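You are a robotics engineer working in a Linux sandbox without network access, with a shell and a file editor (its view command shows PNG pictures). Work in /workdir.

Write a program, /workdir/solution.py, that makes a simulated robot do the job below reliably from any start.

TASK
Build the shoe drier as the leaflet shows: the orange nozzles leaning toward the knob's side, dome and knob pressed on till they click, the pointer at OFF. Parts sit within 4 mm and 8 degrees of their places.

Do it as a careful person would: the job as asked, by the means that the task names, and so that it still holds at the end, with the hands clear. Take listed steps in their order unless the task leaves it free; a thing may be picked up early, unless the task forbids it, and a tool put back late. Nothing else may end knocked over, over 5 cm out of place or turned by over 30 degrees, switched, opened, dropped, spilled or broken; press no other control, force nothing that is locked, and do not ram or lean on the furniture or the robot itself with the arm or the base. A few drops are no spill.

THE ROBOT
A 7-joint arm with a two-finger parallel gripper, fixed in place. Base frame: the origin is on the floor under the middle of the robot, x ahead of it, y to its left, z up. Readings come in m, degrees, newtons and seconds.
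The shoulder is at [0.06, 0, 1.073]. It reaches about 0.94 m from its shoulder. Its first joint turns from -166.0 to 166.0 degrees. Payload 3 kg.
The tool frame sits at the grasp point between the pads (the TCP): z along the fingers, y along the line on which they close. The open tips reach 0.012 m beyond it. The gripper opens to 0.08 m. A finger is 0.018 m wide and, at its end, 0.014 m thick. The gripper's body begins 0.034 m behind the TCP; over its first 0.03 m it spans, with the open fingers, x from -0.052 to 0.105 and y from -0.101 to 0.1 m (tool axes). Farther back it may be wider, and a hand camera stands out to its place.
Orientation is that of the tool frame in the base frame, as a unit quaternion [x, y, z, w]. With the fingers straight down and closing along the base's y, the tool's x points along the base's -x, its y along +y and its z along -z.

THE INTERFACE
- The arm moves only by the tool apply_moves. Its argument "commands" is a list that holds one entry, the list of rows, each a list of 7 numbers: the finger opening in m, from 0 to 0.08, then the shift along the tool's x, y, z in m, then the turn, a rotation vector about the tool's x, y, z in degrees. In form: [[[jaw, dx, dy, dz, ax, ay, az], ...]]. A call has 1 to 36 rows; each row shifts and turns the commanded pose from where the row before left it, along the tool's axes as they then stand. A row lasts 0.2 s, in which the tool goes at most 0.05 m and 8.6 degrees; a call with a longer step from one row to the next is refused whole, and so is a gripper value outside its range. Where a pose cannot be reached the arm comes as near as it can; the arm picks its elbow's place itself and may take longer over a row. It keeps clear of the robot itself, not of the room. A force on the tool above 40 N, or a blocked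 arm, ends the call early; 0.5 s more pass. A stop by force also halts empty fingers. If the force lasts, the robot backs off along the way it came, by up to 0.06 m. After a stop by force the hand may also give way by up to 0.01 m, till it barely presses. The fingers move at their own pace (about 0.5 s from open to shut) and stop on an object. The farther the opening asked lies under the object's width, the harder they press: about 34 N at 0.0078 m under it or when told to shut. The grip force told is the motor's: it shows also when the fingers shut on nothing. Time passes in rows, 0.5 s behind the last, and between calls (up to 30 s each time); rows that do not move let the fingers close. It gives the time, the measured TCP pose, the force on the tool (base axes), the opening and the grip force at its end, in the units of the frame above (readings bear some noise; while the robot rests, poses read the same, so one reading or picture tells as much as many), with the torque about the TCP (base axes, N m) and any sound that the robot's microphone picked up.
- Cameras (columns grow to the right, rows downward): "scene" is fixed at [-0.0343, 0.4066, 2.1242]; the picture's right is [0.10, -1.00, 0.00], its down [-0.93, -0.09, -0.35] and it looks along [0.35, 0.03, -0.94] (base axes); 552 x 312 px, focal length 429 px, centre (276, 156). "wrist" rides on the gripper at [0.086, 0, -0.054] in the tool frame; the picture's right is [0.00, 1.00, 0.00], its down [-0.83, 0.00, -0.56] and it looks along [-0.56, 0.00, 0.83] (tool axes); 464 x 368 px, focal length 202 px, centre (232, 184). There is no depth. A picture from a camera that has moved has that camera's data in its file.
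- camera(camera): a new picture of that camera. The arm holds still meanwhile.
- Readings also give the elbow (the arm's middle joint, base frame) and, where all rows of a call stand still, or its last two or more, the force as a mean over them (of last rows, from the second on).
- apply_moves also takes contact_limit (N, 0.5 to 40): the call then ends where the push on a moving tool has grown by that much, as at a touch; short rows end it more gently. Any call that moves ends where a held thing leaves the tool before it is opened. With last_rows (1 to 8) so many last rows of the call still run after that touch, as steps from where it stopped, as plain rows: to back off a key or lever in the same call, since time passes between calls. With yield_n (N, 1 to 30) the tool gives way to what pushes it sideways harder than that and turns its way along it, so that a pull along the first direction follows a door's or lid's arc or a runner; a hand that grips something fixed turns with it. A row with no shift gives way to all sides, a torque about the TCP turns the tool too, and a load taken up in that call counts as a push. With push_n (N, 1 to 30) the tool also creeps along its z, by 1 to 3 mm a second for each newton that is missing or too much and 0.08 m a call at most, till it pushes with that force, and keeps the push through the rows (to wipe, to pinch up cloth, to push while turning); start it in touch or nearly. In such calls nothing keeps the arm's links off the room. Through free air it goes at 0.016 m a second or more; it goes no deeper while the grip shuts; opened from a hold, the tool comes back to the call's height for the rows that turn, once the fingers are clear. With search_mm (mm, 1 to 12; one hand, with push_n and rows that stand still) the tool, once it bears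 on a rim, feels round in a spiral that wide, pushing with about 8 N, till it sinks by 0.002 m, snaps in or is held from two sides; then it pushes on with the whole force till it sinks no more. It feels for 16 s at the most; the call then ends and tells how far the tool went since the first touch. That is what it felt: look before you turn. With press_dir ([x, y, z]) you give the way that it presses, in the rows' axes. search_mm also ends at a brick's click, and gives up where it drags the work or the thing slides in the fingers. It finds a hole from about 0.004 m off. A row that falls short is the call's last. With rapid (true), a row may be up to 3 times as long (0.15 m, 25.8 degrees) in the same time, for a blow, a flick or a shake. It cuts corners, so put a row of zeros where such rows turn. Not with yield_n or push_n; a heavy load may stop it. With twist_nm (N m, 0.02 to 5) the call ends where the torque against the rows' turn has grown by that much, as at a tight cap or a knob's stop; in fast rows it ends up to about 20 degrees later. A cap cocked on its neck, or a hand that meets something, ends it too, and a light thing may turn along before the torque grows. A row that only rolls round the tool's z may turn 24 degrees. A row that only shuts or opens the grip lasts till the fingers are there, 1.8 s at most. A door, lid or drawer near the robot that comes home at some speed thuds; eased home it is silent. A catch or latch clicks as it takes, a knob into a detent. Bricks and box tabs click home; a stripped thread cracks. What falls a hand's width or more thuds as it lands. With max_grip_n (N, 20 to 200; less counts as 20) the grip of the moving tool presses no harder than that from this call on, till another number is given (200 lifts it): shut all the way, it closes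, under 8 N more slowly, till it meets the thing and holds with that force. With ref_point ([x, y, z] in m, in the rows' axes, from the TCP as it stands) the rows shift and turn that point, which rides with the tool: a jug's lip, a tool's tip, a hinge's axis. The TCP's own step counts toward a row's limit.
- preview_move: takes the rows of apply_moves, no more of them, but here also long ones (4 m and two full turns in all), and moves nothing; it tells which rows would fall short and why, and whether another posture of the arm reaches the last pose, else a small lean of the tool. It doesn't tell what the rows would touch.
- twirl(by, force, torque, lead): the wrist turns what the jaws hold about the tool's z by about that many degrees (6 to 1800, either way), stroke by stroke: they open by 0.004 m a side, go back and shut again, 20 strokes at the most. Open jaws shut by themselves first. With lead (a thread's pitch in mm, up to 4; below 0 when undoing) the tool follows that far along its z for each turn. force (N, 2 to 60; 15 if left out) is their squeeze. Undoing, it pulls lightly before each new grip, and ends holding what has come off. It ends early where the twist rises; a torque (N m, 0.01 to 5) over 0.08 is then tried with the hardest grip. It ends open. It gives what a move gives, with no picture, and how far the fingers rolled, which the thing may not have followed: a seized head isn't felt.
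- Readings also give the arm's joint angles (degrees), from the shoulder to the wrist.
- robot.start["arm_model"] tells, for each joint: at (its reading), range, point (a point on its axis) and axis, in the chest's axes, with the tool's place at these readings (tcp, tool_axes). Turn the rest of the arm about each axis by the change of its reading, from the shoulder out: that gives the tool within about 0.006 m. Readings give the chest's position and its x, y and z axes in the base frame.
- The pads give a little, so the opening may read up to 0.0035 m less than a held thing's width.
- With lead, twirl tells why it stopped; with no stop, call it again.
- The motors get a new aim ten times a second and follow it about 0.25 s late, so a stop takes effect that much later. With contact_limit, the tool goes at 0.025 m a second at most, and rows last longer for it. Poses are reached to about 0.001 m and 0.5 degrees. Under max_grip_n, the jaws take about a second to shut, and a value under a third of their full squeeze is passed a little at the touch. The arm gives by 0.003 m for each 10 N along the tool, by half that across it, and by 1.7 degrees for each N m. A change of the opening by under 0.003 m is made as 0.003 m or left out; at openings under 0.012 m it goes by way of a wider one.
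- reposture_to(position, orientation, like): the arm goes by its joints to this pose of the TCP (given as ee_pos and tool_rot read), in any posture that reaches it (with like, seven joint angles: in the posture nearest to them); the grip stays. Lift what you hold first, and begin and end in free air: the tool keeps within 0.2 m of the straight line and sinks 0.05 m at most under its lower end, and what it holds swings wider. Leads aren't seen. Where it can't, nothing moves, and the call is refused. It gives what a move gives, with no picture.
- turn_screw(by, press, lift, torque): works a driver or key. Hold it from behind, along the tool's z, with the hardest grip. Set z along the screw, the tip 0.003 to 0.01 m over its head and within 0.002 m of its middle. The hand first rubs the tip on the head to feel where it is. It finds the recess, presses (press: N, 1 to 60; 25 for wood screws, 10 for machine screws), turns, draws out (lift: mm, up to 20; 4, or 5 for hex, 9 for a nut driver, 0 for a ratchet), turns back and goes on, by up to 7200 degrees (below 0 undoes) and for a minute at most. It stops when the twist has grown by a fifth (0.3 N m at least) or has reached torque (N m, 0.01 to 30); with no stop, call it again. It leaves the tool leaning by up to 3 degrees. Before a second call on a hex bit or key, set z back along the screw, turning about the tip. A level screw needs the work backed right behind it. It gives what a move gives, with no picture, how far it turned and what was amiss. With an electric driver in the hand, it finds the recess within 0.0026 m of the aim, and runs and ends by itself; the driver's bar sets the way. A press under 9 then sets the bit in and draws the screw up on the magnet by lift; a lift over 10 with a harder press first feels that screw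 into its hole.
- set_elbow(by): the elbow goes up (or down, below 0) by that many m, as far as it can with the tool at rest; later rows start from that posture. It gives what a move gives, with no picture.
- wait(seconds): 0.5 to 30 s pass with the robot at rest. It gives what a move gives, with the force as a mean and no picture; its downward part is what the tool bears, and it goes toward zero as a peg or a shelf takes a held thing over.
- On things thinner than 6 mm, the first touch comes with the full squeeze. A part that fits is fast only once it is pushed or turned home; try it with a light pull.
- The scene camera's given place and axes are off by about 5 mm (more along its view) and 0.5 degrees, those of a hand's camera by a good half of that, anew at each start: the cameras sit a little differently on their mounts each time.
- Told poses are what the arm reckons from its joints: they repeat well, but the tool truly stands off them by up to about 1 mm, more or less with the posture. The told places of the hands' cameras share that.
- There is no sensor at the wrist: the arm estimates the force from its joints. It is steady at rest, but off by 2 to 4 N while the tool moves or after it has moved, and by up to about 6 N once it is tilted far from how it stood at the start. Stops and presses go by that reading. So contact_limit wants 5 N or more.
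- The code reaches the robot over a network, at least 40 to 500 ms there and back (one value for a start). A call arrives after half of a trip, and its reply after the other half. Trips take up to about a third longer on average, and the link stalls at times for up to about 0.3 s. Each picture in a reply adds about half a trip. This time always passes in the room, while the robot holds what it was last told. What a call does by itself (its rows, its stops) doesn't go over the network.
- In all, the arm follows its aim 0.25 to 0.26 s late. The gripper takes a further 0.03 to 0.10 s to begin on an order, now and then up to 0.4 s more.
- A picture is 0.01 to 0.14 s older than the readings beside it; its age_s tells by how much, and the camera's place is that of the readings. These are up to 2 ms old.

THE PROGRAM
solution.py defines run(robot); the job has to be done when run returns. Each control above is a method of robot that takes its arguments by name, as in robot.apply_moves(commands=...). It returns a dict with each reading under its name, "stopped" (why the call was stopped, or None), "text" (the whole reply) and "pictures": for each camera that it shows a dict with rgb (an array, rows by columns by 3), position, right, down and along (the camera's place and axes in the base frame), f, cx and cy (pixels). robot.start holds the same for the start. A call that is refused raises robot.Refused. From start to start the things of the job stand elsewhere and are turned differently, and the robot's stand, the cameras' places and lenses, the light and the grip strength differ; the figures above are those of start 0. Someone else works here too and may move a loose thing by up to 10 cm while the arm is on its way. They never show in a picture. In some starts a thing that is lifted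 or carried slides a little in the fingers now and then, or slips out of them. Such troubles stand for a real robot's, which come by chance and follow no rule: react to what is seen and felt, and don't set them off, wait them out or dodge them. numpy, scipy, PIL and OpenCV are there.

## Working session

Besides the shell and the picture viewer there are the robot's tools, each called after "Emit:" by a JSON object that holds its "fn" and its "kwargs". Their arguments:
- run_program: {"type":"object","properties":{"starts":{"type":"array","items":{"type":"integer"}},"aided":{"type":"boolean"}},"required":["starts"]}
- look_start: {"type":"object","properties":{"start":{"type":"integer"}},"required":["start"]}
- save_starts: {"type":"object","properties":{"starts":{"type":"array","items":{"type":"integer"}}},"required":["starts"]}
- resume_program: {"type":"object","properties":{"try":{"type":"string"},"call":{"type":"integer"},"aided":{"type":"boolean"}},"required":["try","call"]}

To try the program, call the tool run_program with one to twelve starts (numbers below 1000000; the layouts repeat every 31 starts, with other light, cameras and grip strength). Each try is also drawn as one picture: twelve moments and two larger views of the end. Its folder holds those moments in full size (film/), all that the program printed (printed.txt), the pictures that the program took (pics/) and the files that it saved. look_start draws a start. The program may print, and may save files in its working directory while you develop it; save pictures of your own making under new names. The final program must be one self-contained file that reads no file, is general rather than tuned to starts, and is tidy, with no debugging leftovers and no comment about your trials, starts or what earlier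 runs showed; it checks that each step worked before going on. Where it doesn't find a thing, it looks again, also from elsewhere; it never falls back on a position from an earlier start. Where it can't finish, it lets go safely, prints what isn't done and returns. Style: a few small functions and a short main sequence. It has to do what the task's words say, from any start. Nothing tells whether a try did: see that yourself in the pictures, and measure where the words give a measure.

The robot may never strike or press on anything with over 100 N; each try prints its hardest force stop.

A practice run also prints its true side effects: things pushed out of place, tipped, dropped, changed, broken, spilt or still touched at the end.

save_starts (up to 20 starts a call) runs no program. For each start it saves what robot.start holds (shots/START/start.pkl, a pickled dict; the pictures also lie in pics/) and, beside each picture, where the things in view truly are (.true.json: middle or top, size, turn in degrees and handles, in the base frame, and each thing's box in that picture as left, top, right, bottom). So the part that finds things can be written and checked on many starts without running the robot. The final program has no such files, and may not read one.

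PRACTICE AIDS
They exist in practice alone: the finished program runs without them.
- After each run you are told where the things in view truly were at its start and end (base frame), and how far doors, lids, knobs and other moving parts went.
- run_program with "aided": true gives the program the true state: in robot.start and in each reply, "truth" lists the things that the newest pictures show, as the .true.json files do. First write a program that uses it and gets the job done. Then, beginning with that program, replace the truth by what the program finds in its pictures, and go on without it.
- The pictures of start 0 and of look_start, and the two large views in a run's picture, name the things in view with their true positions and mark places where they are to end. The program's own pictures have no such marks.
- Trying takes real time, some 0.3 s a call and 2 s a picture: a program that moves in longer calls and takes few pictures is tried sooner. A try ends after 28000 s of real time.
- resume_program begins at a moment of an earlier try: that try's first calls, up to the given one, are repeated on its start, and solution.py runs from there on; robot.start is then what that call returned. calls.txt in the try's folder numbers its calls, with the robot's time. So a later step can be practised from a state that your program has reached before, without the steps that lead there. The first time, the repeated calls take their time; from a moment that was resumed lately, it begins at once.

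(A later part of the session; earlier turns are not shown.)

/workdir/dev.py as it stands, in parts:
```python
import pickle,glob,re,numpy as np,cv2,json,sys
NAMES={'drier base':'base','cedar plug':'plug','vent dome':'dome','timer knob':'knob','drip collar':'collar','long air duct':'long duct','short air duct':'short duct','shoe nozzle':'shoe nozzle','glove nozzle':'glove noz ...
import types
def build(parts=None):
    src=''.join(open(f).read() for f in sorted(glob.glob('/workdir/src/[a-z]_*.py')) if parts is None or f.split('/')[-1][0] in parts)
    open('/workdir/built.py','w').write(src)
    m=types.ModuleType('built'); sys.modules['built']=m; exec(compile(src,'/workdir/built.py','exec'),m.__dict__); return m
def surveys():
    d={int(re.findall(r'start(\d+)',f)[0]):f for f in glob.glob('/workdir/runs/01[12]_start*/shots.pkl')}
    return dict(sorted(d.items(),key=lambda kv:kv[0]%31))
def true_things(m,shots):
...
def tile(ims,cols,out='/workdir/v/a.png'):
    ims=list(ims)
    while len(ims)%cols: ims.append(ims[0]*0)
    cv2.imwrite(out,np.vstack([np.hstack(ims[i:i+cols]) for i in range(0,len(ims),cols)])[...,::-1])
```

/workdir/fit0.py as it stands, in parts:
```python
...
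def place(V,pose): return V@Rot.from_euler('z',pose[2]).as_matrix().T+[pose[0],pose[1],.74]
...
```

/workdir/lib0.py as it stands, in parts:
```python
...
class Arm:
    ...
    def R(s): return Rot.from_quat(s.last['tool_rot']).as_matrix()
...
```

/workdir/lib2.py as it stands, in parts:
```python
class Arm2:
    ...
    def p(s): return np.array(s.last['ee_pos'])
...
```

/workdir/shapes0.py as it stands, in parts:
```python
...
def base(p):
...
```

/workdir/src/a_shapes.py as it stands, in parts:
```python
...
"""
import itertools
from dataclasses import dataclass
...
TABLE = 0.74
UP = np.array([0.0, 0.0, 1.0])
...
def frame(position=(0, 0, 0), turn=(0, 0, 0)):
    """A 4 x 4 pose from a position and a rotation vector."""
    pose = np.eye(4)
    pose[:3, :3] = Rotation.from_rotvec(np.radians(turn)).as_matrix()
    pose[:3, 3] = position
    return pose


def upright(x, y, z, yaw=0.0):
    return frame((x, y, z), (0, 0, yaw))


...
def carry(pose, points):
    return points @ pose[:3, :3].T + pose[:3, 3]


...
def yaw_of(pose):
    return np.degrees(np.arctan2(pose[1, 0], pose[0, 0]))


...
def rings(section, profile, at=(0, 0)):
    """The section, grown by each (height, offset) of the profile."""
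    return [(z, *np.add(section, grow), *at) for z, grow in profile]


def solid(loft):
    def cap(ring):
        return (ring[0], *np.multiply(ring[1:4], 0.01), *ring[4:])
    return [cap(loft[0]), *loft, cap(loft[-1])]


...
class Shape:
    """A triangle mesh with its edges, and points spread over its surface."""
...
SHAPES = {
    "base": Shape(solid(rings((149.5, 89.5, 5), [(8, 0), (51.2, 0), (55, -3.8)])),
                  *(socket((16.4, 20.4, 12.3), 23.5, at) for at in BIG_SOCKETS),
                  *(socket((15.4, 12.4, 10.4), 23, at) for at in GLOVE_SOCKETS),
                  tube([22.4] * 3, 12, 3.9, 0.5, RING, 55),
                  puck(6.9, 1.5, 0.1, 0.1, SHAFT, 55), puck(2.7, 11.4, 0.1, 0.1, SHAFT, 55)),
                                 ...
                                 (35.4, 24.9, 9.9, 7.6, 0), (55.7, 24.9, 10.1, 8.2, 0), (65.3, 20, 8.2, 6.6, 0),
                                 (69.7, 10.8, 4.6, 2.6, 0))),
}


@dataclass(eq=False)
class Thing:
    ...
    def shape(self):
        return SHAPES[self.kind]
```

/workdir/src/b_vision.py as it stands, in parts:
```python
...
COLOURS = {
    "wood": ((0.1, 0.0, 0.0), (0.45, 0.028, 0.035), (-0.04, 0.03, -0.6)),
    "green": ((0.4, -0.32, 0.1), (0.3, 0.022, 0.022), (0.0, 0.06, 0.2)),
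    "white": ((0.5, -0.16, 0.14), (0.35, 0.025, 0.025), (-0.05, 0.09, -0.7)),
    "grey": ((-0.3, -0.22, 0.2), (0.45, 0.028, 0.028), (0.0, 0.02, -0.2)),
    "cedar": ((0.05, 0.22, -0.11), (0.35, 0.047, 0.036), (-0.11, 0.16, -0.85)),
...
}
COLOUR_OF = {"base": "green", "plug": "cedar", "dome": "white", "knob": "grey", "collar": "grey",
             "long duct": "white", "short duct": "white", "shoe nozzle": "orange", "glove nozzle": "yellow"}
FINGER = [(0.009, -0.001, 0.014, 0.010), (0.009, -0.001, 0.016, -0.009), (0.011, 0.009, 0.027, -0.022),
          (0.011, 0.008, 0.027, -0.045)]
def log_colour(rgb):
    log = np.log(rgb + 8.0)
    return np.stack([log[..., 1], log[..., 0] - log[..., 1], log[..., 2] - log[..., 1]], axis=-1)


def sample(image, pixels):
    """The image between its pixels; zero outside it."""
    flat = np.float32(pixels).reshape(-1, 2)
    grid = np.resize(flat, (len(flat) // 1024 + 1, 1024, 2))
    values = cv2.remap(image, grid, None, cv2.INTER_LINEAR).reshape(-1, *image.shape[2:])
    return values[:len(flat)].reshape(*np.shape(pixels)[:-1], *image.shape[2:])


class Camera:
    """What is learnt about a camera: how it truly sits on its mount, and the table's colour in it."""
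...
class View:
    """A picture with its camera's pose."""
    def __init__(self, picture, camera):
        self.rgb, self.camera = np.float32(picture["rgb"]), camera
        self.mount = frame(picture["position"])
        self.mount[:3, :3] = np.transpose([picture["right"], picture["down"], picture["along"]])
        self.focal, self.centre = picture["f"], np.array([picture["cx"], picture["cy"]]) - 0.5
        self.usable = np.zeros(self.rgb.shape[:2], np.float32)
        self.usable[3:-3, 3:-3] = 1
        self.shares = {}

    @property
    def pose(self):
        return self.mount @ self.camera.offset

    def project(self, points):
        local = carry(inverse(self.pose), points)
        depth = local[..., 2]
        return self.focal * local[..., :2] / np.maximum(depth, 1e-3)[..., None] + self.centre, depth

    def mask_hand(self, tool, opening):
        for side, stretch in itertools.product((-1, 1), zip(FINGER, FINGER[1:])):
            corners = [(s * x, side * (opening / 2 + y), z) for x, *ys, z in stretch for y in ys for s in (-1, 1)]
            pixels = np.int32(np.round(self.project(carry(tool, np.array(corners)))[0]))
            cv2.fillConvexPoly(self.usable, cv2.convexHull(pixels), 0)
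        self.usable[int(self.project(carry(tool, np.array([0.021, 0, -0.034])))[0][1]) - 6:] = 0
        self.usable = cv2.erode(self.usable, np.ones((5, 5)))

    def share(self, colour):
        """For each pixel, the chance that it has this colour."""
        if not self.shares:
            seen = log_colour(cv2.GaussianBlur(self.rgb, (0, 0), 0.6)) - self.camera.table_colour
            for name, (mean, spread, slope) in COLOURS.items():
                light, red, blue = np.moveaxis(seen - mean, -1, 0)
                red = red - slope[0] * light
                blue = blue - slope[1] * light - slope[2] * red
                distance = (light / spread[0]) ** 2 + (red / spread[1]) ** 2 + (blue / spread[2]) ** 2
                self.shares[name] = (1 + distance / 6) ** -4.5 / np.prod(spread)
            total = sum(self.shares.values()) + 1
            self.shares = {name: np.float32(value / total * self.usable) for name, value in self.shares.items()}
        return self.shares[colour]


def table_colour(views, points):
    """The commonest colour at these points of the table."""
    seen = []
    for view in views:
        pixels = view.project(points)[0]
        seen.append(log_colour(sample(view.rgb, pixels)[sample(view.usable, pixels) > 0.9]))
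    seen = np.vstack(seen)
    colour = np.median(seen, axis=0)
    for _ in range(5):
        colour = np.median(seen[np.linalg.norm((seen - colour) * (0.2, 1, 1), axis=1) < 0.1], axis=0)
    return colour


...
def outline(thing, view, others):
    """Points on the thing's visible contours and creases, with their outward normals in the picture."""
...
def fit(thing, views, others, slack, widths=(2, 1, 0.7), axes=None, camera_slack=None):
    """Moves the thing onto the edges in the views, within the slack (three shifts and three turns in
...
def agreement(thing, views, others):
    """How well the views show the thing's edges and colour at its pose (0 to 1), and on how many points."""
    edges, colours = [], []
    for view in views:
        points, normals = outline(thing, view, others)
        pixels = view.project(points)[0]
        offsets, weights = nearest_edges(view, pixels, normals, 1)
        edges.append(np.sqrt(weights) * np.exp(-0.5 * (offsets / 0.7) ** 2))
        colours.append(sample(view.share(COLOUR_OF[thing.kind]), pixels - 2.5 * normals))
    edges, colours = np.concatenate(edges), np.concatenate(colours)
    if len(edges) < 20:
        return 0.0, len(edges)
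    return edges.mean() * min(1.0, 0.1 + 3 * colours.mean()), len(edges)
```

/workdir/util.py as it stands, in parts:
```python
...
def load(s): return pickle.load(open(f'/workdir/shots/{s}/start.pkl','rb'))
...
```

View /workdir/v/a.png

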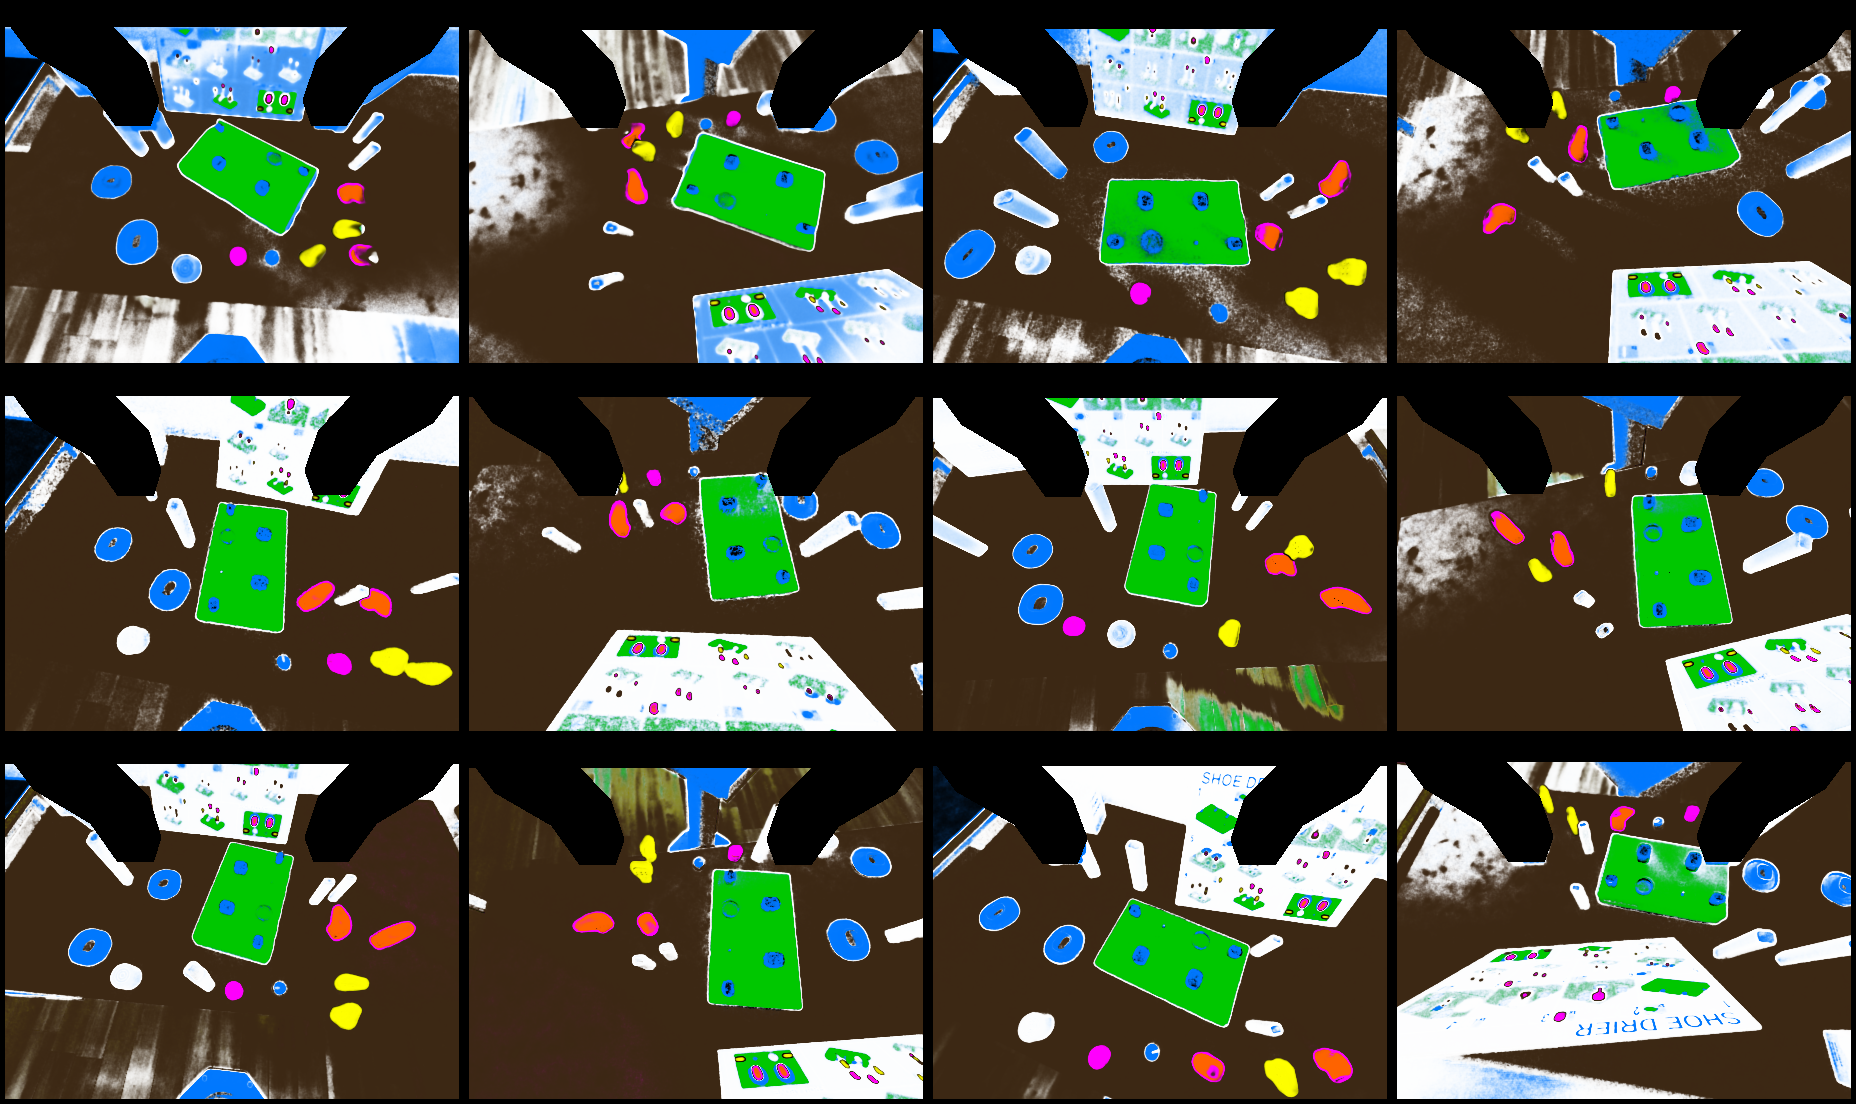

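```bash
cd /workdir; python - <<'E'
s=open('src/b_vision.py').read()
s=s.replace('''COLOUR_OF = {"base": "green", "plug": "cedar", "dome": "white", "knob": "grey", "collar": "grey",
             "long duct": "white", "short duct": "white", "shoe nozzle": "orange", "glove nozzle": "yellow"}
''','''WOOD, GREEN, WHITE, GREY, CEDAR, ORANGE, YELLOW = np.eye(len(COLOURS), dtype=np.float32)
COLOUR_OF = {"base": GREEN, "plug": CEDAR, "dome": WHITE + GREY, "knob": GREY, "collar": GREY,
             "long duct": WHITE + GREY, "short duct": WHITE + GREY, "shoe nozzle": ORANGE, "glove nozzle": YELLOW}
''')
a=s.index('    def share(self, colour):'); b=s.index('def table_colour')
s=s[:a]+'''    @functools.cached_property
    def shares(self):
        """For each pixel, the chance of each of the colours."""
        seen = log_colour(cv2.GaussianBlur(self.rgb, (0, 0), 0.6)) - self.camera.table_colour
        odds = []
        for mean, spread, slope in COLOURS.values():
            light, red, blue = np.moveaxis(seen - mean, -1, 0)
            red = red - slope[0] * light
            blue = blue - slope[1] * light - slope[2] * red
            distance = (light / spread[0]) ** 2 + (red / spread[1]) ** 2 + (blue / spread[2]) ** 2
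            odds.append((1 + distance / 6) ** -4.5 / np.prod(spread))
        return np.float32(np.stack(odds, axis=-1) * (self.usable / (sum(odds) + 1))[..., None])


'''+s[b:]
s=s.replace("        self.shares = {}\n","")
s=s.replace("sample(view.share(COLOUR_OF[thing.kind]), pixels - 2.5 * normals))","sample(view.shares, pixels - 2.5 * normals) @ COLOUR_OF[thing.kind])")
open('src/b_vision.py','w').write(s)
s=open('src/a_shapes.py').read()
s=s.replace("import itertools","import functools\nimport itertools")
open('src/a_shapes.py','w').write(s)
E
cat > src/c_find.py <<'E'

# ---------------------------------------------------------------- finding things

CELL = 0.004
LEVELS = np.array([0.005, 0.015, 0.025, 0.04, 0.055, 0.07, 0.09, 0.115, 0.14, 0.16, 0.19, 0.22, 0.25])
ON_TABLE = (0.02, 0.02, 0.0003, 0.05, 0.05, 30)
STARTING_YAWS = {"base": (0, 180), "plug": (0,), "dome": (0,), "knob": (0,), "shoe nozzle": range(0, 360, 45)}


def table_grid(centre, half, cell=CELL):
    steps = np.arange(-half, half, cell)
    x, y = np.meshgrid(centre[0] + steps, centre[1] + steps, indexing="ij")
    return np.stack([x, y, np.full_like(x, TABLE)], axis=-1)


def disc_mean(image, outer, inner=-1.0):
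    steps = np.arange(-int(outer / CELL), int(outer / CELL) + 1) * CELL
    radius = np.hypot(*np.meshgrid(steps, steps))
    kernel = np.float32((radius <= outer) & (radius > inner))
    return cv2.filter2D(image, -1, kernel / kernel.sum())


class Votes:
    """The colours that the views agree on in the space above a part of the table."""

    def __init__(self, views, centre, half):
        self.views, self.grid = views, table_grid(centre, half)
        self.levels = []
        for height in LEVELS:
            total = sum(sample(view.shares, view.project(self.grid + height * UP)[0]) for view in views)
            self.levels.append(total / np.maximum(total.sum(axis=-1, keepdims=True), min(len(views), 2.5)))

    def likeness(self, kind):
        """For each cell, how much the space above it looks like an upright part of this kind."""
        skin = SHAPES[kind].skin - middle(SHAPES[kind]) * (1, 1, 0)
        top, body, above = skin[:, 2].max(), [], [0]
        for height, level in zip(LEVELS, self.levels):
            own = level @ COLOUR_OF[kind]
            radius = np.hypot(*skin[abs(skin[:, 2] - min(height, top)) < 0.004, :2].T).max()
            if height < top:
                body.append(disc_mean(own - 0.3 * (level @ WOOD), 0.7 * radius)
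                            - disc_mean(own, radius + 0.02, radius + 0.005))
            elif top + 0.015 < height < top + 0.06:
                above.append(disc_mean(own, 0.7 * radius))
        return np.mean(body, axis=0) - 0.4 * sum(above) / max(len(above) - 1, 1)

    def places(self, kind, known):
        """The likeliest places for a part of this kind that no known thing takes up, best first."""
        score = self.likeness(kind)
        peaks = (score == ndimage.maximum_filter(score, 7)) & (score > 0.08)
        places = self.grid[peaks][np.argsort(-score[peaks])]
        return [place for place in places if not any(covers(thing, place, 0.008) for thing in known)]


def middle(shape):
    return (shape.vertices.min(axis=0) + shape.vertices.max(axis=0)) / 2


def covers(thing, place, margin):
    """Whether the thing stands over this place of the table."""
    hull = cv2.convexHull(np.float32(carry(thing.pose, thing.shape.vertices)[:, :2]))
    return cv2.pointPolygonTest(hull, (float(place[0]), float(place[1])), True) > -margin


def best_views(views, point, count):
    """The nearest views that show this point."""
    def remoteness(view):
        pixel, depth = view.project(point)
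        return depth + 10 * (sample(view.usable, pixel[None])[0] < 0.9)
    return sorted(views, key=remoteness)[:count]


def settle(kind, place, views, others):
    """The upright part near this place that fits the views best, and its agreement with them."""
    views = best_views(views, place + middle(SHAPES[kind]) * UP, 5)
    trials = []
    for yaw in STARTING_YAWS.get(kind, range(0, 180, 45)):
        thing = Thing(kind, upright(*place, yaw) @ frame(-middle(SHAPES[kind]) * (1, 1, 0)))
        fit(thing, views, others, ON_TABLE, (3, 2, 1.5, 1))
        trials.append((agreement(thing, views, others)[0], thing))
    thing = max(trials, key=lambda trial: trial[0])[1]
    fit(thing, views, others, ON_TABLE, (1, 1, 0.7))
    return thing, agreement(thing, views, others)[0]


def find_parts(votes, kind, count, known):
    """Up to so many parts of this kind, besides the known things."""
    trials = [settle(kind, place, votes.views, known) for place in votes.places(kind, known)[:count + 1]]
    found = []
    for thing, score in sorted(trials, key=lambda trial: -trial[1]):
        thing.score = score
        if score > 0.0 and not any(covers(other, thing.pose[:3, 3], 0.004) for other in known + found):
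            found.append(thing)
    return found


def find_base(votes):
    """The drier's base, or None; fitting it also tells how the camera sits on its mount."""
    green = ndimage.binary_opening(votes.levels[4] @ (GREEN - WOOD) > 0.3, iterations=2)
    labels, count = ndimage.label(green)
    if not count:
        return None
    cells = votes.grid[labels == 1 + np.bincount(labels.ravel())[1:].argmax()]
    centre, size, yaw = cv2.minAreaRect(np.float32(cells[:, :2]))
    camera, trials = votes.views[0].camera, []
    for turn in STARTING_YAWS["base"]:
        base, camera.offset = Thing("base", upright(*centre, TABLE, yaw + turn + 90 * (size[0] < size[1]))), np.eye(4)
        fit(base, votes.views, [], ON_TABLE, (5, 4, 3))
        fit(base, votes.views, [], ON_TABLE, (3, 2, 1.5, 1, 0.7), camera_slack=[0.003] * 3 + [0.4] * 3)
        trials.append((agreement(base, votes.views, [])[0], base, camera.offset))
    score, base, camera.offset = max(trials, key=lambda trial: trial[0])
    base.score = [round(t[0], 2) for t in trials]
    return base if score > 0.3 else None

E
cat > t_find.py <<'E'
from dev import *
import time
m=build('abc')
def views_of(S):
    cam=m.Camera(); V=[]
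    for c in S:
        v=m.View(c,cam); T=m.frame(c['p']); T[:3,:3]=c['R']; v.mask_hand(T,c['w']); V.append(v)
    return V
ORDER=[('shoe nozzle',2),('glove nozzle',2),('plug',1),('long duct',2),('collar',2),('short duct',2),('dome',1),('knob',1)]
def err(t,T):
    o=min((o for o in T if o.kind==t.kind),key=lambda o:np.linalg.norm(o.pose[:2,3]-t.pose[:2,3]))
    per={'plug':1e-9,'dome':1e-9,'knob':1e-9,'base':360,'shoe nozzle':360}.get(t.kind,180)
    return np.linalg.norm(o.pose[:2,3]-t.pose[:2,3])*1000,(m.yaw_of(t.pose)-m.yaw_of(o.pose)+per/2)%per-per/2
def one(st):
    cv2.setNumThreads(1)
    t0=time.time()
    S=pickle.load(open(surveys()[st],'rb')); V=views_of(S); T=true_things(m,S)
    c=T[0].pose[:3,3]
    V[0].camera.table_colour=m.table_colour(V,m.table_grid(c,.3,.01))
    votes=m.Votes(V,c,.62); t1=time.time()
    b=m.find_base(votes); known=[b]; o=V[0].camera.offset
    line=f"{st} base {b.score} e%.1f %.1f"%err(b,T)+f" eye {np.round(o[:3,3]*1000,1)}"; t2=time.time()
    votes=m.Votes(V,c,.62); lo=1; hi=0; me=0; my=0
    for k,n in ORDER:
        F=m.find_parts(votes,k,n,known); known+=F[:n]
        if len(F)<n: line+=f' MISSING {k}'
        for t in F[:n]:
            e,y=err(t,T); lo=min(lo,t.score)
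            if e>2.5 or abs(y)>4 or t.score<.45: line+=f' [{k} {t.score:.2f} e{e:.1f} y{y:.0f}]'
            else: me=max(me,e); my=max(my,abs(y))
        for t in F[n:]: 
            if t.score>.3: line+=f' (false {k} {t.score:.2f})'
    return line+f' lo {lo:.2f} max {me:.1f} {my:.1f} t {t1-t0:.0f} {t2-t1:.0f} {time.time()-t2:.0f}'
if __name__=='__main__':
    import multiprocessing as mp
    with mp.Pool(2) as p:
        for l in p.imap(one,[int(a) for a in sys.argv[1:]] or list(surveys())): print(l,flush=True)
E
OMP_NUM_THREADS=1 OPENBLAS_NUM_THREADS=1 python t_find.py
```

```text
31 base [np.float64(0.5), np.float64(0.67)] e1.0 -0.5 eye [ 0.1 -1.1  0.7] [collar 0.31 e22.7 y35] [collar 0.29 e16.6 y-40] [short duct 0.71 e1.7 y-6] (false knob 0.39) lo 0.29 max 2.0 1.9 t 1 1 7
1 base [np.float64(0.6), np.float64(0.43)] e1.7 -0.2 eye [ 1.  -0.   0.6] [shoe nozzle 0.60 e3.1 y-2] [glove nozzle 0.62 e3.1 y0] [long duct 0.20 e549.4 y-34] [collar 0.23 e20.1 y-9] [collar 0.08 e449.7 y73] [short duct 0.64 e1.4 y-9] [short duct 0.57 e876.2 y-57] (false knob 0.32) lo 0.08 max 2.2 2.1 t 1 1 7
33 base [np.float64(0.63), np.float64(0.44)] e1.2 0.4 eye [ 0.7 -0.  -4.3] [shoe nozzle 0.26 e7.1 y9] [long duct 0.19 e349.4 y-53] [collar 0.29 e19.4 y78] [collar 0.25 e23.0 y-5] [short duct 0.25 e485.1 y48] lo 0.19 max 2.3 3.9 t 1 1 7
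3 base [np.float64(0.78), np.float64(0.49)] e1.6 0.2 eye [-0.3 -1.8 -1.5] [long duct 0.27 e517.9 y-47] [collar 0.35 e9.5 y-61] [collar 0.32 e20.1 y34] [short duct 0.29 e519.4 y-79] lo 0.27 max 2.4 1.8 t 1 1 7
35 base [np.float64(0.5), np.float64(0.7)] e1.4 0.3 eye [-0.  -1.6 -1.3] (false plug 0.61) [collar 0.31 e26.8 y-81] [collar 0.30 e22.3 y84] [short duct 0.76 e1.5 y-7] [short duct 0.70 e2.5 y-0] (false short duct 0.31) [knob 0.75 e2.8 y-0] (false knob 0.41) lo 0.30 max 2.3 2.3 t 1 1 7
5 base [np.float64(0.51), np.float64(0.8)] e2.0 0.2 eye [-0.5 -0.9  0.2] [long duct 0.27 e350.9 y20] [collar 0.49 e287.2 y-57] [collar 0.33 e24.5 y-50] [short duct 0.35 e709.3 y8] (false knob 0.36) lo 0.27 max 1.9 1.8 t 1 1 7
6 base [np.float64(0.84), np.float64(0.54)] e0.6 -0.4 eye [-0.2  0.2  0.1] [long duct 0.25 e393.5 y16] [collar 0.35 e27.3 y-32] [collar 0.35 e24.2 y27] [short duct 0.33 e153.1 y-17] (false knob 0.51) lo 0.25 max 1.7 3.6 t 1 1 7
38 base [np.float64(0.54), np.float64(0.84)] e1.2 -0.2 eye [-0.1  1.7  2.7] [shoe nozzle 0.67 e1.1 y4] [glove nozzle 0.52 e2.3 y7] [plug 0.70 e2.6 y-0] (false plug 0.63) [long duct 0.28 e500.8 y-88] [collar 0.37 e23.9 y59] [collar 0.35 e28.8 y45] [short duct 0.50 e528.5 y-12] (false short duct 0.40) (false knob 0.30) lo 0.28 max 2.2 2.6 t 1 1 7
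8 base [np.float64(0.52), np.float64(0.79)] e1.5 0.2 eye [-2.6  0.3  0.9] (false plug 0.38) [long duct 0.28 e428.8 y-17] [collar 0.35 e13.0 y36] [collar 0.22 e418.7 y43] [short duct 0.62 e628.5 y-1] (false knob 0.47) lo 0.22 max 2.1 3.0 t 1 1 7
9 base [np.float64(0.48), np.float64(0.69)] e0.8 -0.5 eye [ 0.8 -0.5  3.6] [shoe nozzle 0.62 e1.2 y-5] [long duct 0.79 e0.7 y9] [collar 0.35 e20.9 y24] [collar 0.33 e23.5 y11] [short duct 0.63 e1.4 y6] [short duct 0.60 e1.3 y-26] (false short duct 0.30) (false knob 0.44) lo 0.33 max 2.4 3.3 t 1 1 7
41 base [np.float64(0.77), np.float64(0.49)] e0.3 0.1 eye [ 1.2 -1.4 -4.4] [collar 0.34 e22.9 y44] [collar 0.34 e25.3 y-22] [short duct 0.70 e1.0 y5] (false short duct 0.31) (false knob 0.32) lo 0.34 max 1.5 3.1 t 1 1 7
11 base [np.float64(0.54), np.float64(0.85)] e1.6 -0.2 eye [-0.5 -1.3 -1.1] [long duct 0.29 e531.4 y0] [collar 0.39 e21.5 y-43] [collar 0.37 e25.0 y67] [short duct 0.44 e741.9 y-19] (false short duct 0.31) (false knob 0.41) lo 0.29 max 2.2 1.0 t 1 1 6
12 base [np.float64(0.51), np.float64(0.72)] e1.0 -0.5 eye [2.5 1.5 2.6] [long duct 0.72 e1.5 y7] [collar 0.29 e22.1 y42] [collar 0.26 e24.7 y-67] [short duct 0.62 e2.7 y21] lo 0.26 max 1.8 3.1 t 1 1 7
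13 base [np.float64(0.79), np.float64(0.5)] e0.6 0.1 eye [-1.8  0.3  1.2] [collar 0.34 e23.6 y-26] [collar 0.32 e26.2 y8] [short duct 0.82 e1.6 y5] [short duct 0.74 e0.9 y4] (false short duct 0.37) (false knob 0.50) lo 0.32 max 1.4 2.3 t 1 1 7
14 base [np.float64(0.55), np.float64(0.84)] e1.3 -0.6 eye [2.1 2.4 4.5] [shoe nozzle 0.64 e3.2 y-4] [shoe nozzle 0.62 e3.4 y-6] [glove nozzle 0.63 e1.3 y-7] [long duct 0.27 e252.6 y47] [collar 0.36 e24.7 y31] [collar 0.35 e27.1 y24] [short duct 0.41 e111.3 y-60] (false short duct 0.33) [dome 0.51 e4.4 y-0] lo 0.27 max 2.4 2.7 t 1 1 7
15 base [np.float64(0.49), np.float64(0.79)] e0.5 0.2 eye [1.9 0.4 1.3] [long duct 0.27 e247.5 y62] [collar 0.48 e411.2 y-86] [collar 0.32 e19.1 y-53] [short duct 0.30 e505.7 y33] (false knob 0.45) lo 0.27 max 1.7 2.5 t 1 1 7
16 base [np.float64(0.81), np.float64(0.52)] e0.3 -0.3 eye [ 1.8  0.6 -0.1] [collar 0.33 e13.6 y37] [collar 0.32 e18.4 y49] (false short duct 0.31) (false knob 0.47) lo 0.32 max 1.6 3.4 t 1 1 7
17 base [np.float64(0.49), np.float64(0.73)] e1.5 0.0 eye [ 3.3  1.8 -5.2] [glove nozzle 0.73 e1.3 y5] (false plug 0.60) [long duct 0.29 e590.2 y-35] [collar 0.37 e17.2 y-76] [collar 0.32 e25.2 y41] (false collar 0.30) [short duct 0.80 e2.6 y-2] [short duct 0.31 e475.1 y-54] (false knob 0.38) lo 0.29 max 2.3 1.2 t 1 1 7
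18 base [np.float64(0.28), np.float64(0.39)] e1.0 -0.2 eye [-2.1 -1.8  0.6] [shoe nozzle 0.35 e2.1 y2] [shoe nozzle 0.34 e2.4 y-4] [glove nozzle 0.39 e1.8 y5] [glove nozzle 0.32 e2.8 y-4] [plug 0.63 e846.2 y-0] [long duct 0.46 e2.1 y-36] [long duct 0.42 e1.9 y9] [collar 0.27 e20.1 y41] [collar 0.26 e13.5 y3] [short duct 0.54 e1.5 y13] [short duct 0.48 e1.3 y22] [dome 0.37 e1.4 y-0] [knob 0.39 e1.7 y-0] lo 0.26 max 0.0 0.0 t 1 1 7
19 base [np.float64(0.78), np.float64(0.5)] e1.5 -0.5 eye [-1.1 -1.1  1. ] [collar 0.34 e13.2 y-43] [collar 0.30 e26.3 y48] (false knob 0.46) lo 0.30 max 1.4 3.0 t 1 1 7
20 base [np.float64(0.69), np.float64(0.51)] e0.1 0.3 eye [-0.7 -0.9 -4.3] (false plug 0.33) [long duct 0.28 e550.7 y-60] [collar 0.32 e26.7 y-25] [collar 0.31 e18.7 y46] [short duct 0.55 e780.4 y27] lo 0.28 max 1.9 1.8 t 1 1 7
21 base [np.float64(0.49), np.float64(0.72)] e1.8 0.2 eye [-1.8 -2.2 -4.9] (false plug 0.55) [collar 0.35 e20.6 y-28] [collar 0.25 e324.9 y18] [dome 0.36 e5.2 y0] (false knob 0.42) lo 0.25 max 2.1 2.5 t 1 1 7
```

```bash
cd /workdir; cat > t_v.py <<'E'
from t_find import *
st=int(sys.argv[1])
S=pickle.load(open(surveys()[st],'rb')); V=views_of(S); T=true_things(m,S)
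c=T[0].pose[:3,3]
V[0].camera.table_colour=m.table_colour(V,m.table_grid(c,.3,.01))
votes=m.Votes(V,c,.62); b=m.find_base(votes); votes=m.Votes(V,c,.62)
pal=np.array([(60,40,20),(0,200,0),(255,255,255),(0,120,255),(255,0,255),(255,100,0),(255,255,0)])
ims=[np.uint8(votes.levels[i]@pal) for i in (0,2,4,6,8,10)]
for k in ('long duct','short duct','collar','dome','knob','plug'):
    s=votes.likeness(k); im=np.uint8(np.clip(np.dstack([s,s,abs(s)])*350,0,255))
    for t in T:
        if t.kind==k: cv2.circle(im,tuple(int(v) for v in ((t.pose[:2,3]-c[:2]+.62)/.004)[::-1]),9,(255,0,0),1)
    ims.append(im)
tile([cv2.resize(i[::-1,::-1],None,fx=1.4,fy=1.4) for i in ims],4)
E
python t_v.py 6
```

```text
(no output)
```

View /workdir/v/a.png

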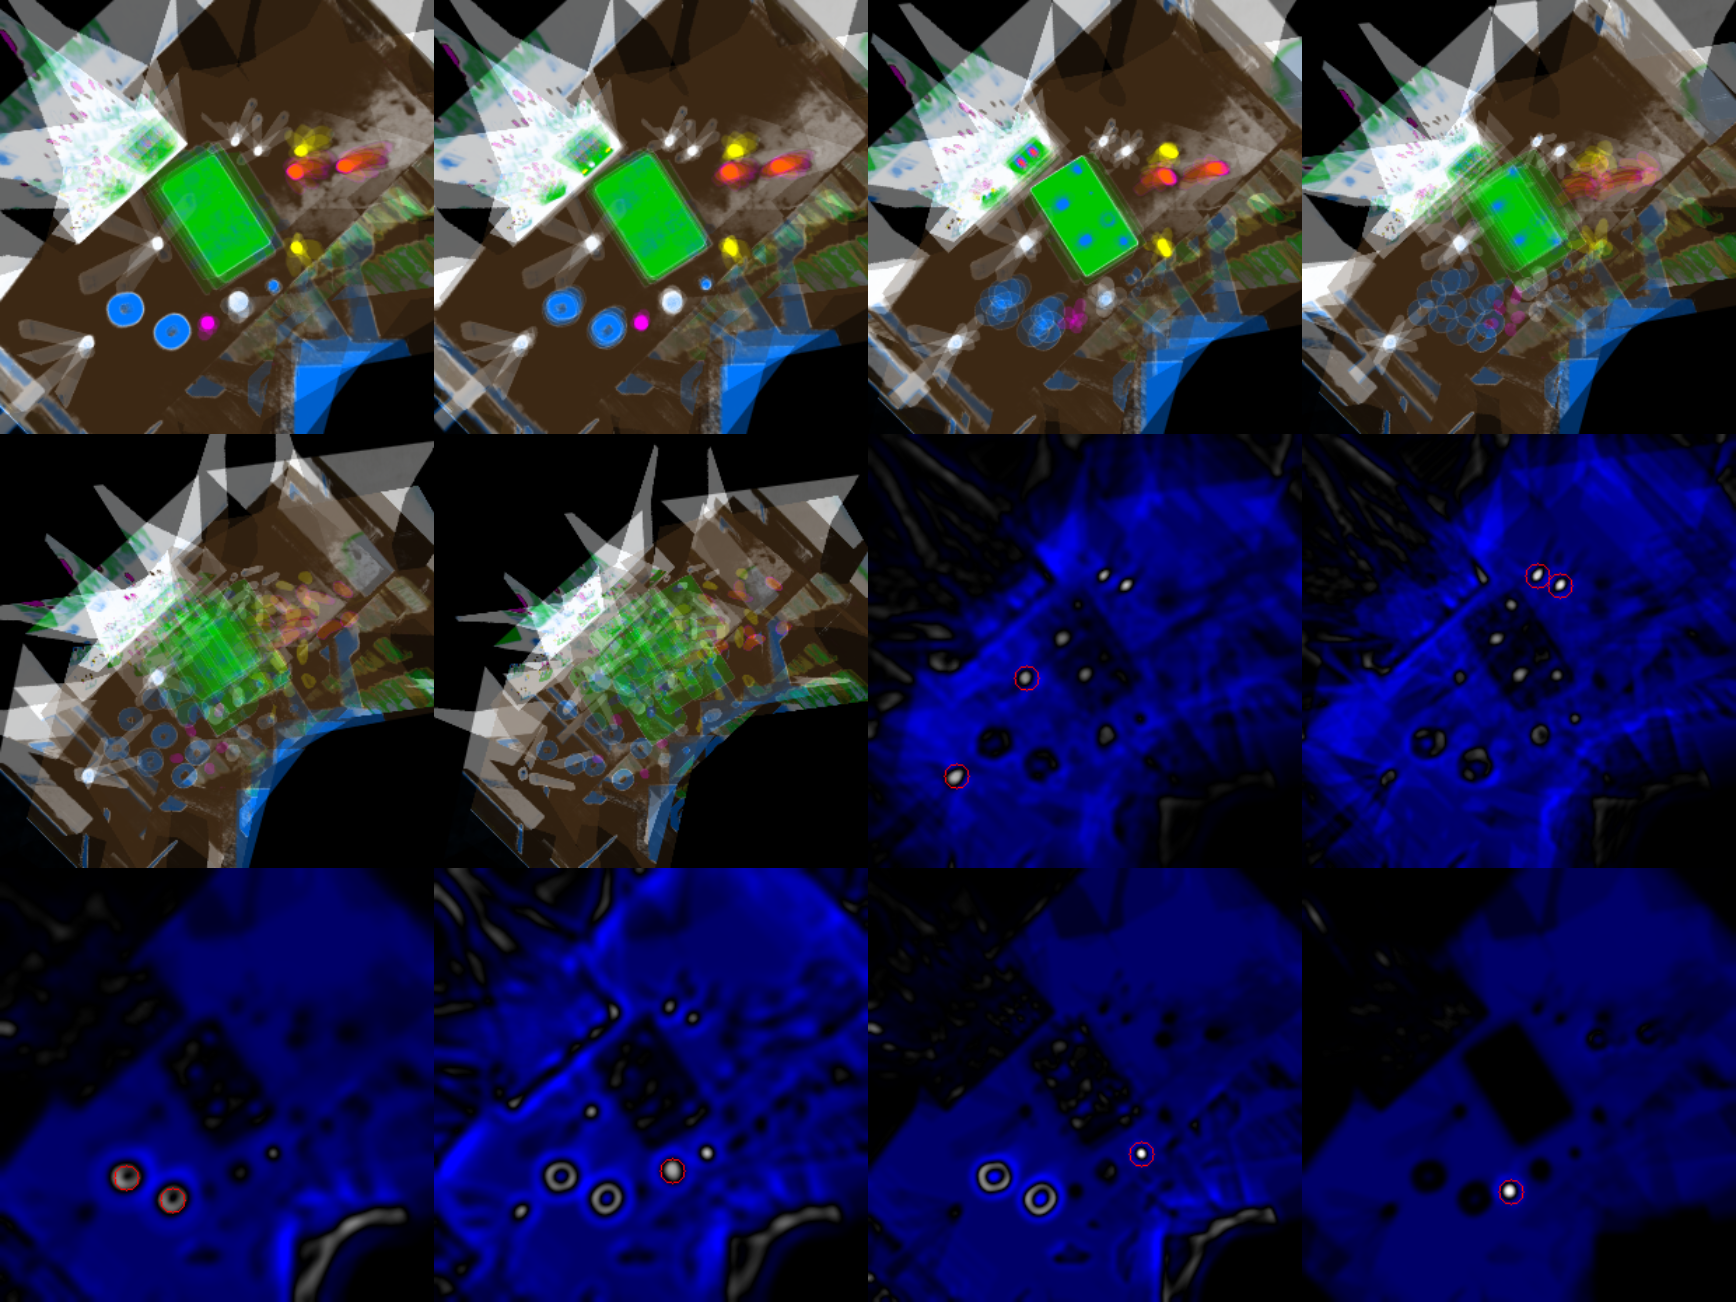

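```bash
cd /workdir; cat > t_l.py <<'E'
from t_find import *
ims=[]
for st in (11,5,16,38,12,33):
    S=pickle.load(open(surveys()[st],'rb')); V=views_of(S)
    L=[t for s in S for t in s['truth'] if t['name'] not in NAMES]
    print(st,{json.dumps(t) for t in L}); t=L[0]
    T=m.upright(*t['centre'][:2],.74,t['yaw'])
    for v in ((V[3],V[6]) if st!=12 else (V[2],V[3])):
        im=np.uint8(v.rgb).copy(); a,b,h=np.array(t['size'])*[.5,.5,1]
        for P,Q in (((-a,-b,0),(a,-b,0)),((-a,b,h),(a,b,h)),((-a,-b,0),(-a,b,h)),((a,-b,0),(a,b,h)),((-a,-b,0),(-a,b,0)),((a,-b,0),(a,b,0))):
            X=m.carry(T,np.linspace(P,Q,30)); uv,d=v.project(X)
            for q in uv[d>.02]: cv2.circle(im,tuple(int(x) for x in np.clip(q,-1e4,1e4)),1,(255,0,0),-1)
        ims.append(im[::-1,::-1])
tile(ims,4)
E
python t_l.py
```

```text
11 {'{"name": "shoe drier leaflet", "centre": [0.706, 0.516, 0.873], "size": [0.42, 0.193, 0.265], "yaw": -43.0, "tilt": 0, "foot_top_z": [0.74, 1.005]}'}
5 {'{"name": "shoe drier leaflet", "centre": [0.273, 0.951, 0.873], "size": [0.42, 0.193, 0.265], "yaw": 3.0, "tilt": 0, "foot_top_z": [0.74, 1.005]}', '{"name": "foam insoles box", "centre": [-0.27, 0.962, 0.795], "size": [0.24, 0.09, 0.11], "yaw": 8.0, "tilt": 0, "foot_top_z": [0.74, 0.85]}'}
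16 {'{"name": "shoe drier leaflet", "centre": [0.624, 0.604, 0.873], "size": [0.42, 0.193, 0.265], "yaw": -33.0, "tilt": 0, "foot_top_z": [0.74, 1.005]}'}
38 {'{"name": "shoe drier leaflet", "centre": [0.786, 0.578, 0.873], "size": [0.42, 0.193, 0.265], "yaw": -48.0, "tilt": 0, "foot_top_z": [0.74, 1.005]}'}
12 {'{"name": "shoe drier leaflet", "centre": [0.795, 0.769, 0.873], "size": [0.42, 0.193, 0.265], "yaw": -45.0, "tilt": 0, "foot_top_z": [0.74, 1.005]}'}
33 {'{"name": "shoe drier leaflet", "centre": [0.681, 0.804, 0.873], "size": [0.42, 0.193, 0.265], "yaw": -44.0, "tilt": 0, "foot_top_z": [0.74, 1.005]}'}
```

View /workdir/v/a.png

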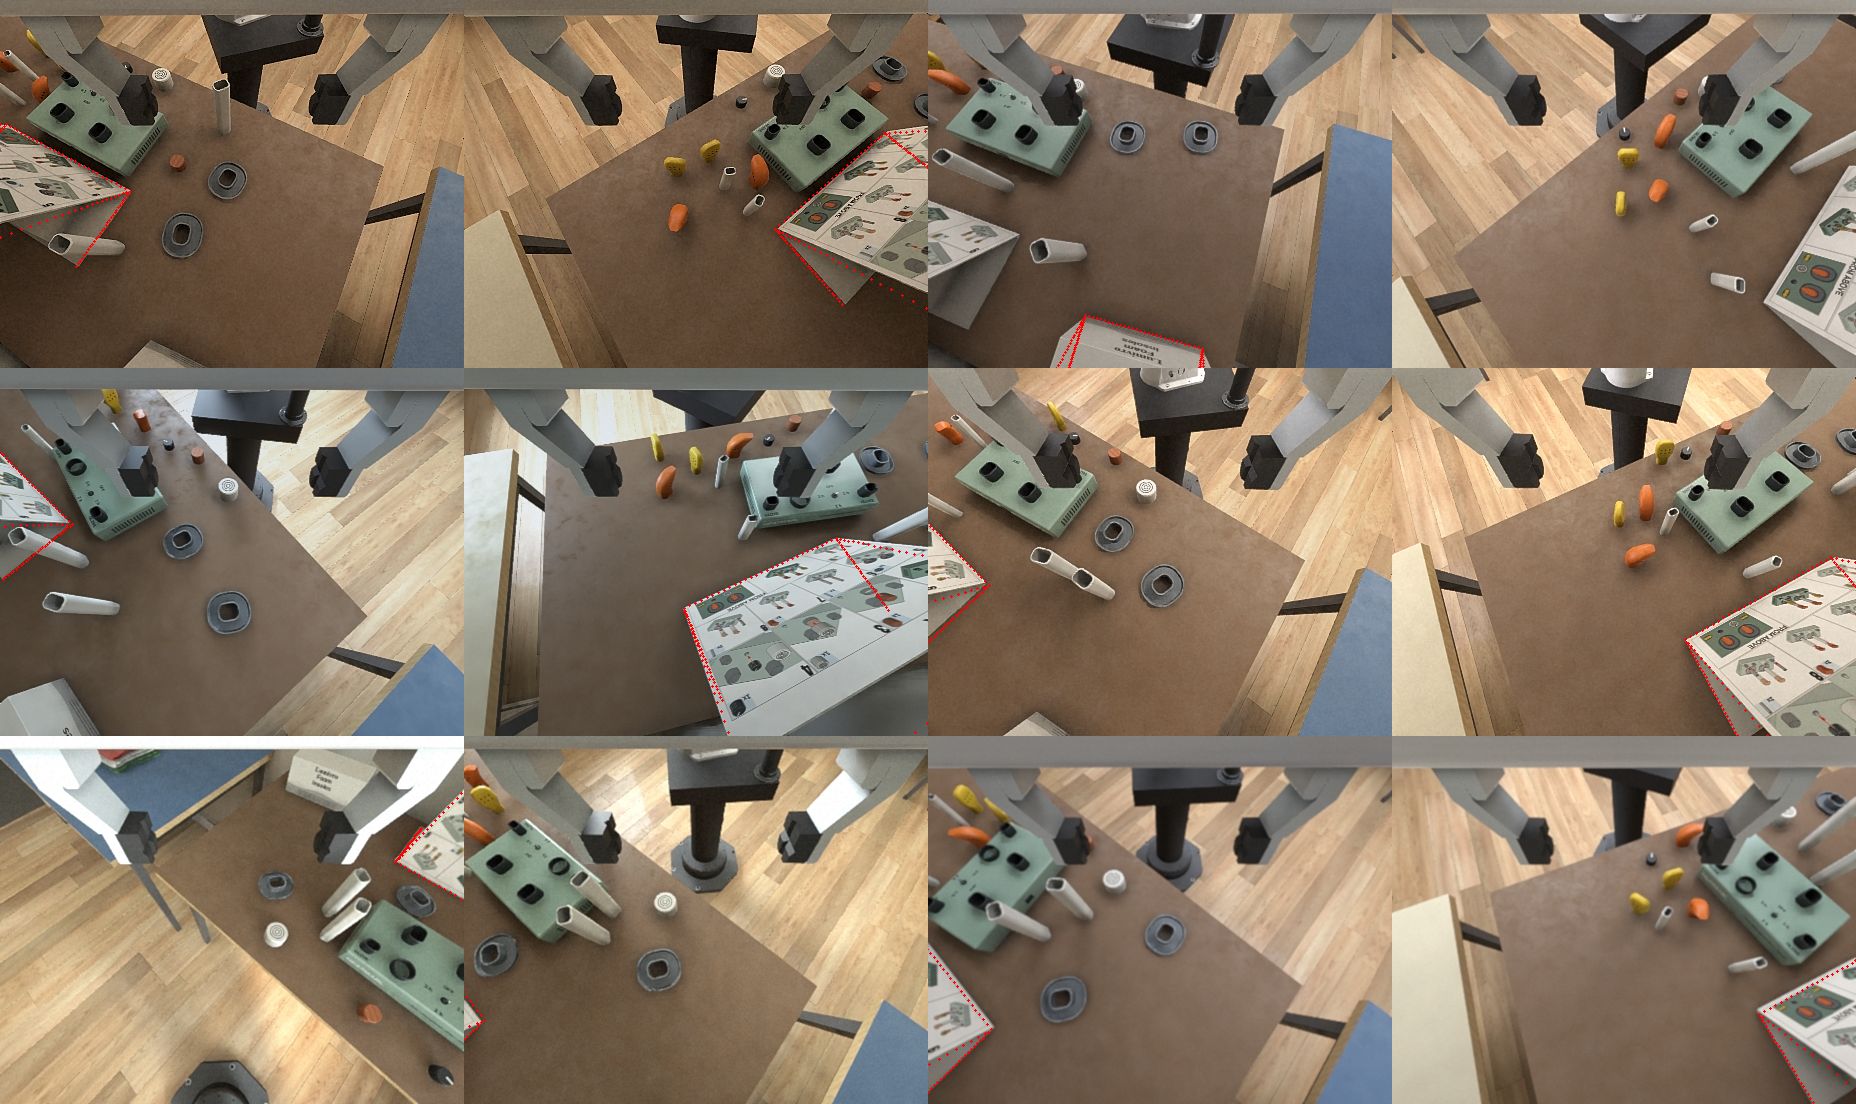

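```bash
cd /workdir; python - <<'E'
s=open('src/a_shapes.py').read()
s=s.replace('''(69.7, 10.8, 4.6, 2.6, 0))),
''','''(69.7, 10.8, 4.6, 2.6, 0))),
    "leaflet": Shape(solid([(0, 210, 96.5, 1, 0, 0), (265, 210, 2, 1, 0, 70)]), facets=1),
    "carton": Shape(solid(rings((120, 45, 1), [(0, 0), (110, 0)])), facets=1),
''')
open('src/a_shapes.py','w').write(s)
s=open('src/b_vision.py').read()
s=s.replace('''"glove nozzle": YELLOW}''','''"glove nozzle": YELLOW,
             "leaflet": 1 - WOOD, "carton": WHITE + GREY}''')
open('src/b_vision.py','w').write(s)
s=open('dev.py').read()
s=s.replace("'glove nozzle':'glove nozzle'}","'glove nozzle':'glove nozzle','shoe drier leaflet':'leaflet','foam insoles box':'carton'}")
open('dev.py','w').write(s)
E
cat > t_l.py <<'E'
from t_find import *
for yt in (50,60,70,80,90):
  m.SHAPES['leaflet']=m.Shape(m.solid([(0, 210, 96.5, 1, 0, 0), (265, 210, 2, 1, 0, yt)]), facets=1); R=[]
  for st in (11,5,16,38,12,33):
    S=pickle.load(open(surveys()[st],'rb')); V=views_of(S); T=true_things(m,S)
    V[0].camera.table_colour=m.table_colour(V,m.table_grid(T[0].pose[:3,3],.3,.01))
    L=[t for t in T if t.kind=='leaflet'][0]
    m.fit(T[0],V,[],m.ON_TABLE,(3,2,1.5,1),camera_slack=[0.003] * 3 + [0.4] * 3)
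    m.fit(L,V,T,m.ON_TABLE,(3,2,1.5,1)); R.append(round(float(m.agreement(L,V,T)[0]),2))
  print(yt,R)
ims=[]
m.SHAPES['leaflet']=m.Shape(m.solid([(0, 210, 96.5, 1, 0, 0), (265, 210, 2, 1, 0, 60)]), facets=1)
S=pickle.load(open(surveys()[11],'rb')); V=views_of(S); T=true_things(m,S)
for v in V[1:]:
    im=np.uint8(v.rgb).copy()
    for t in T:
        if t.kind not in('leaflet','carton'): continue
        for q in v.project(m.outline(t,v,T)[0])[0][::2]: cv2.circle(im,tuple(int(x+.5) for x in q),0,(255,0,0),-1)
    ims.append(im[::-1,::-1])
tile(ims,4)
E
python t_l.py
```

```text
50 [0.67, 0.83, 0.71, 0.86, 0.82, 0.74]
60 [0.62, 0.77, 0.58, 0.78, 0.73, 0.66]
70 [0.46, 0.75, 0.48, 0.76, 0.76, 0.66]
80 [0.44, 0.76, 0.49, 0.76, 0.77, 0.66]
90 [0.44, 0.7, 0.49, 0.7, 0.75, 0.61]
```

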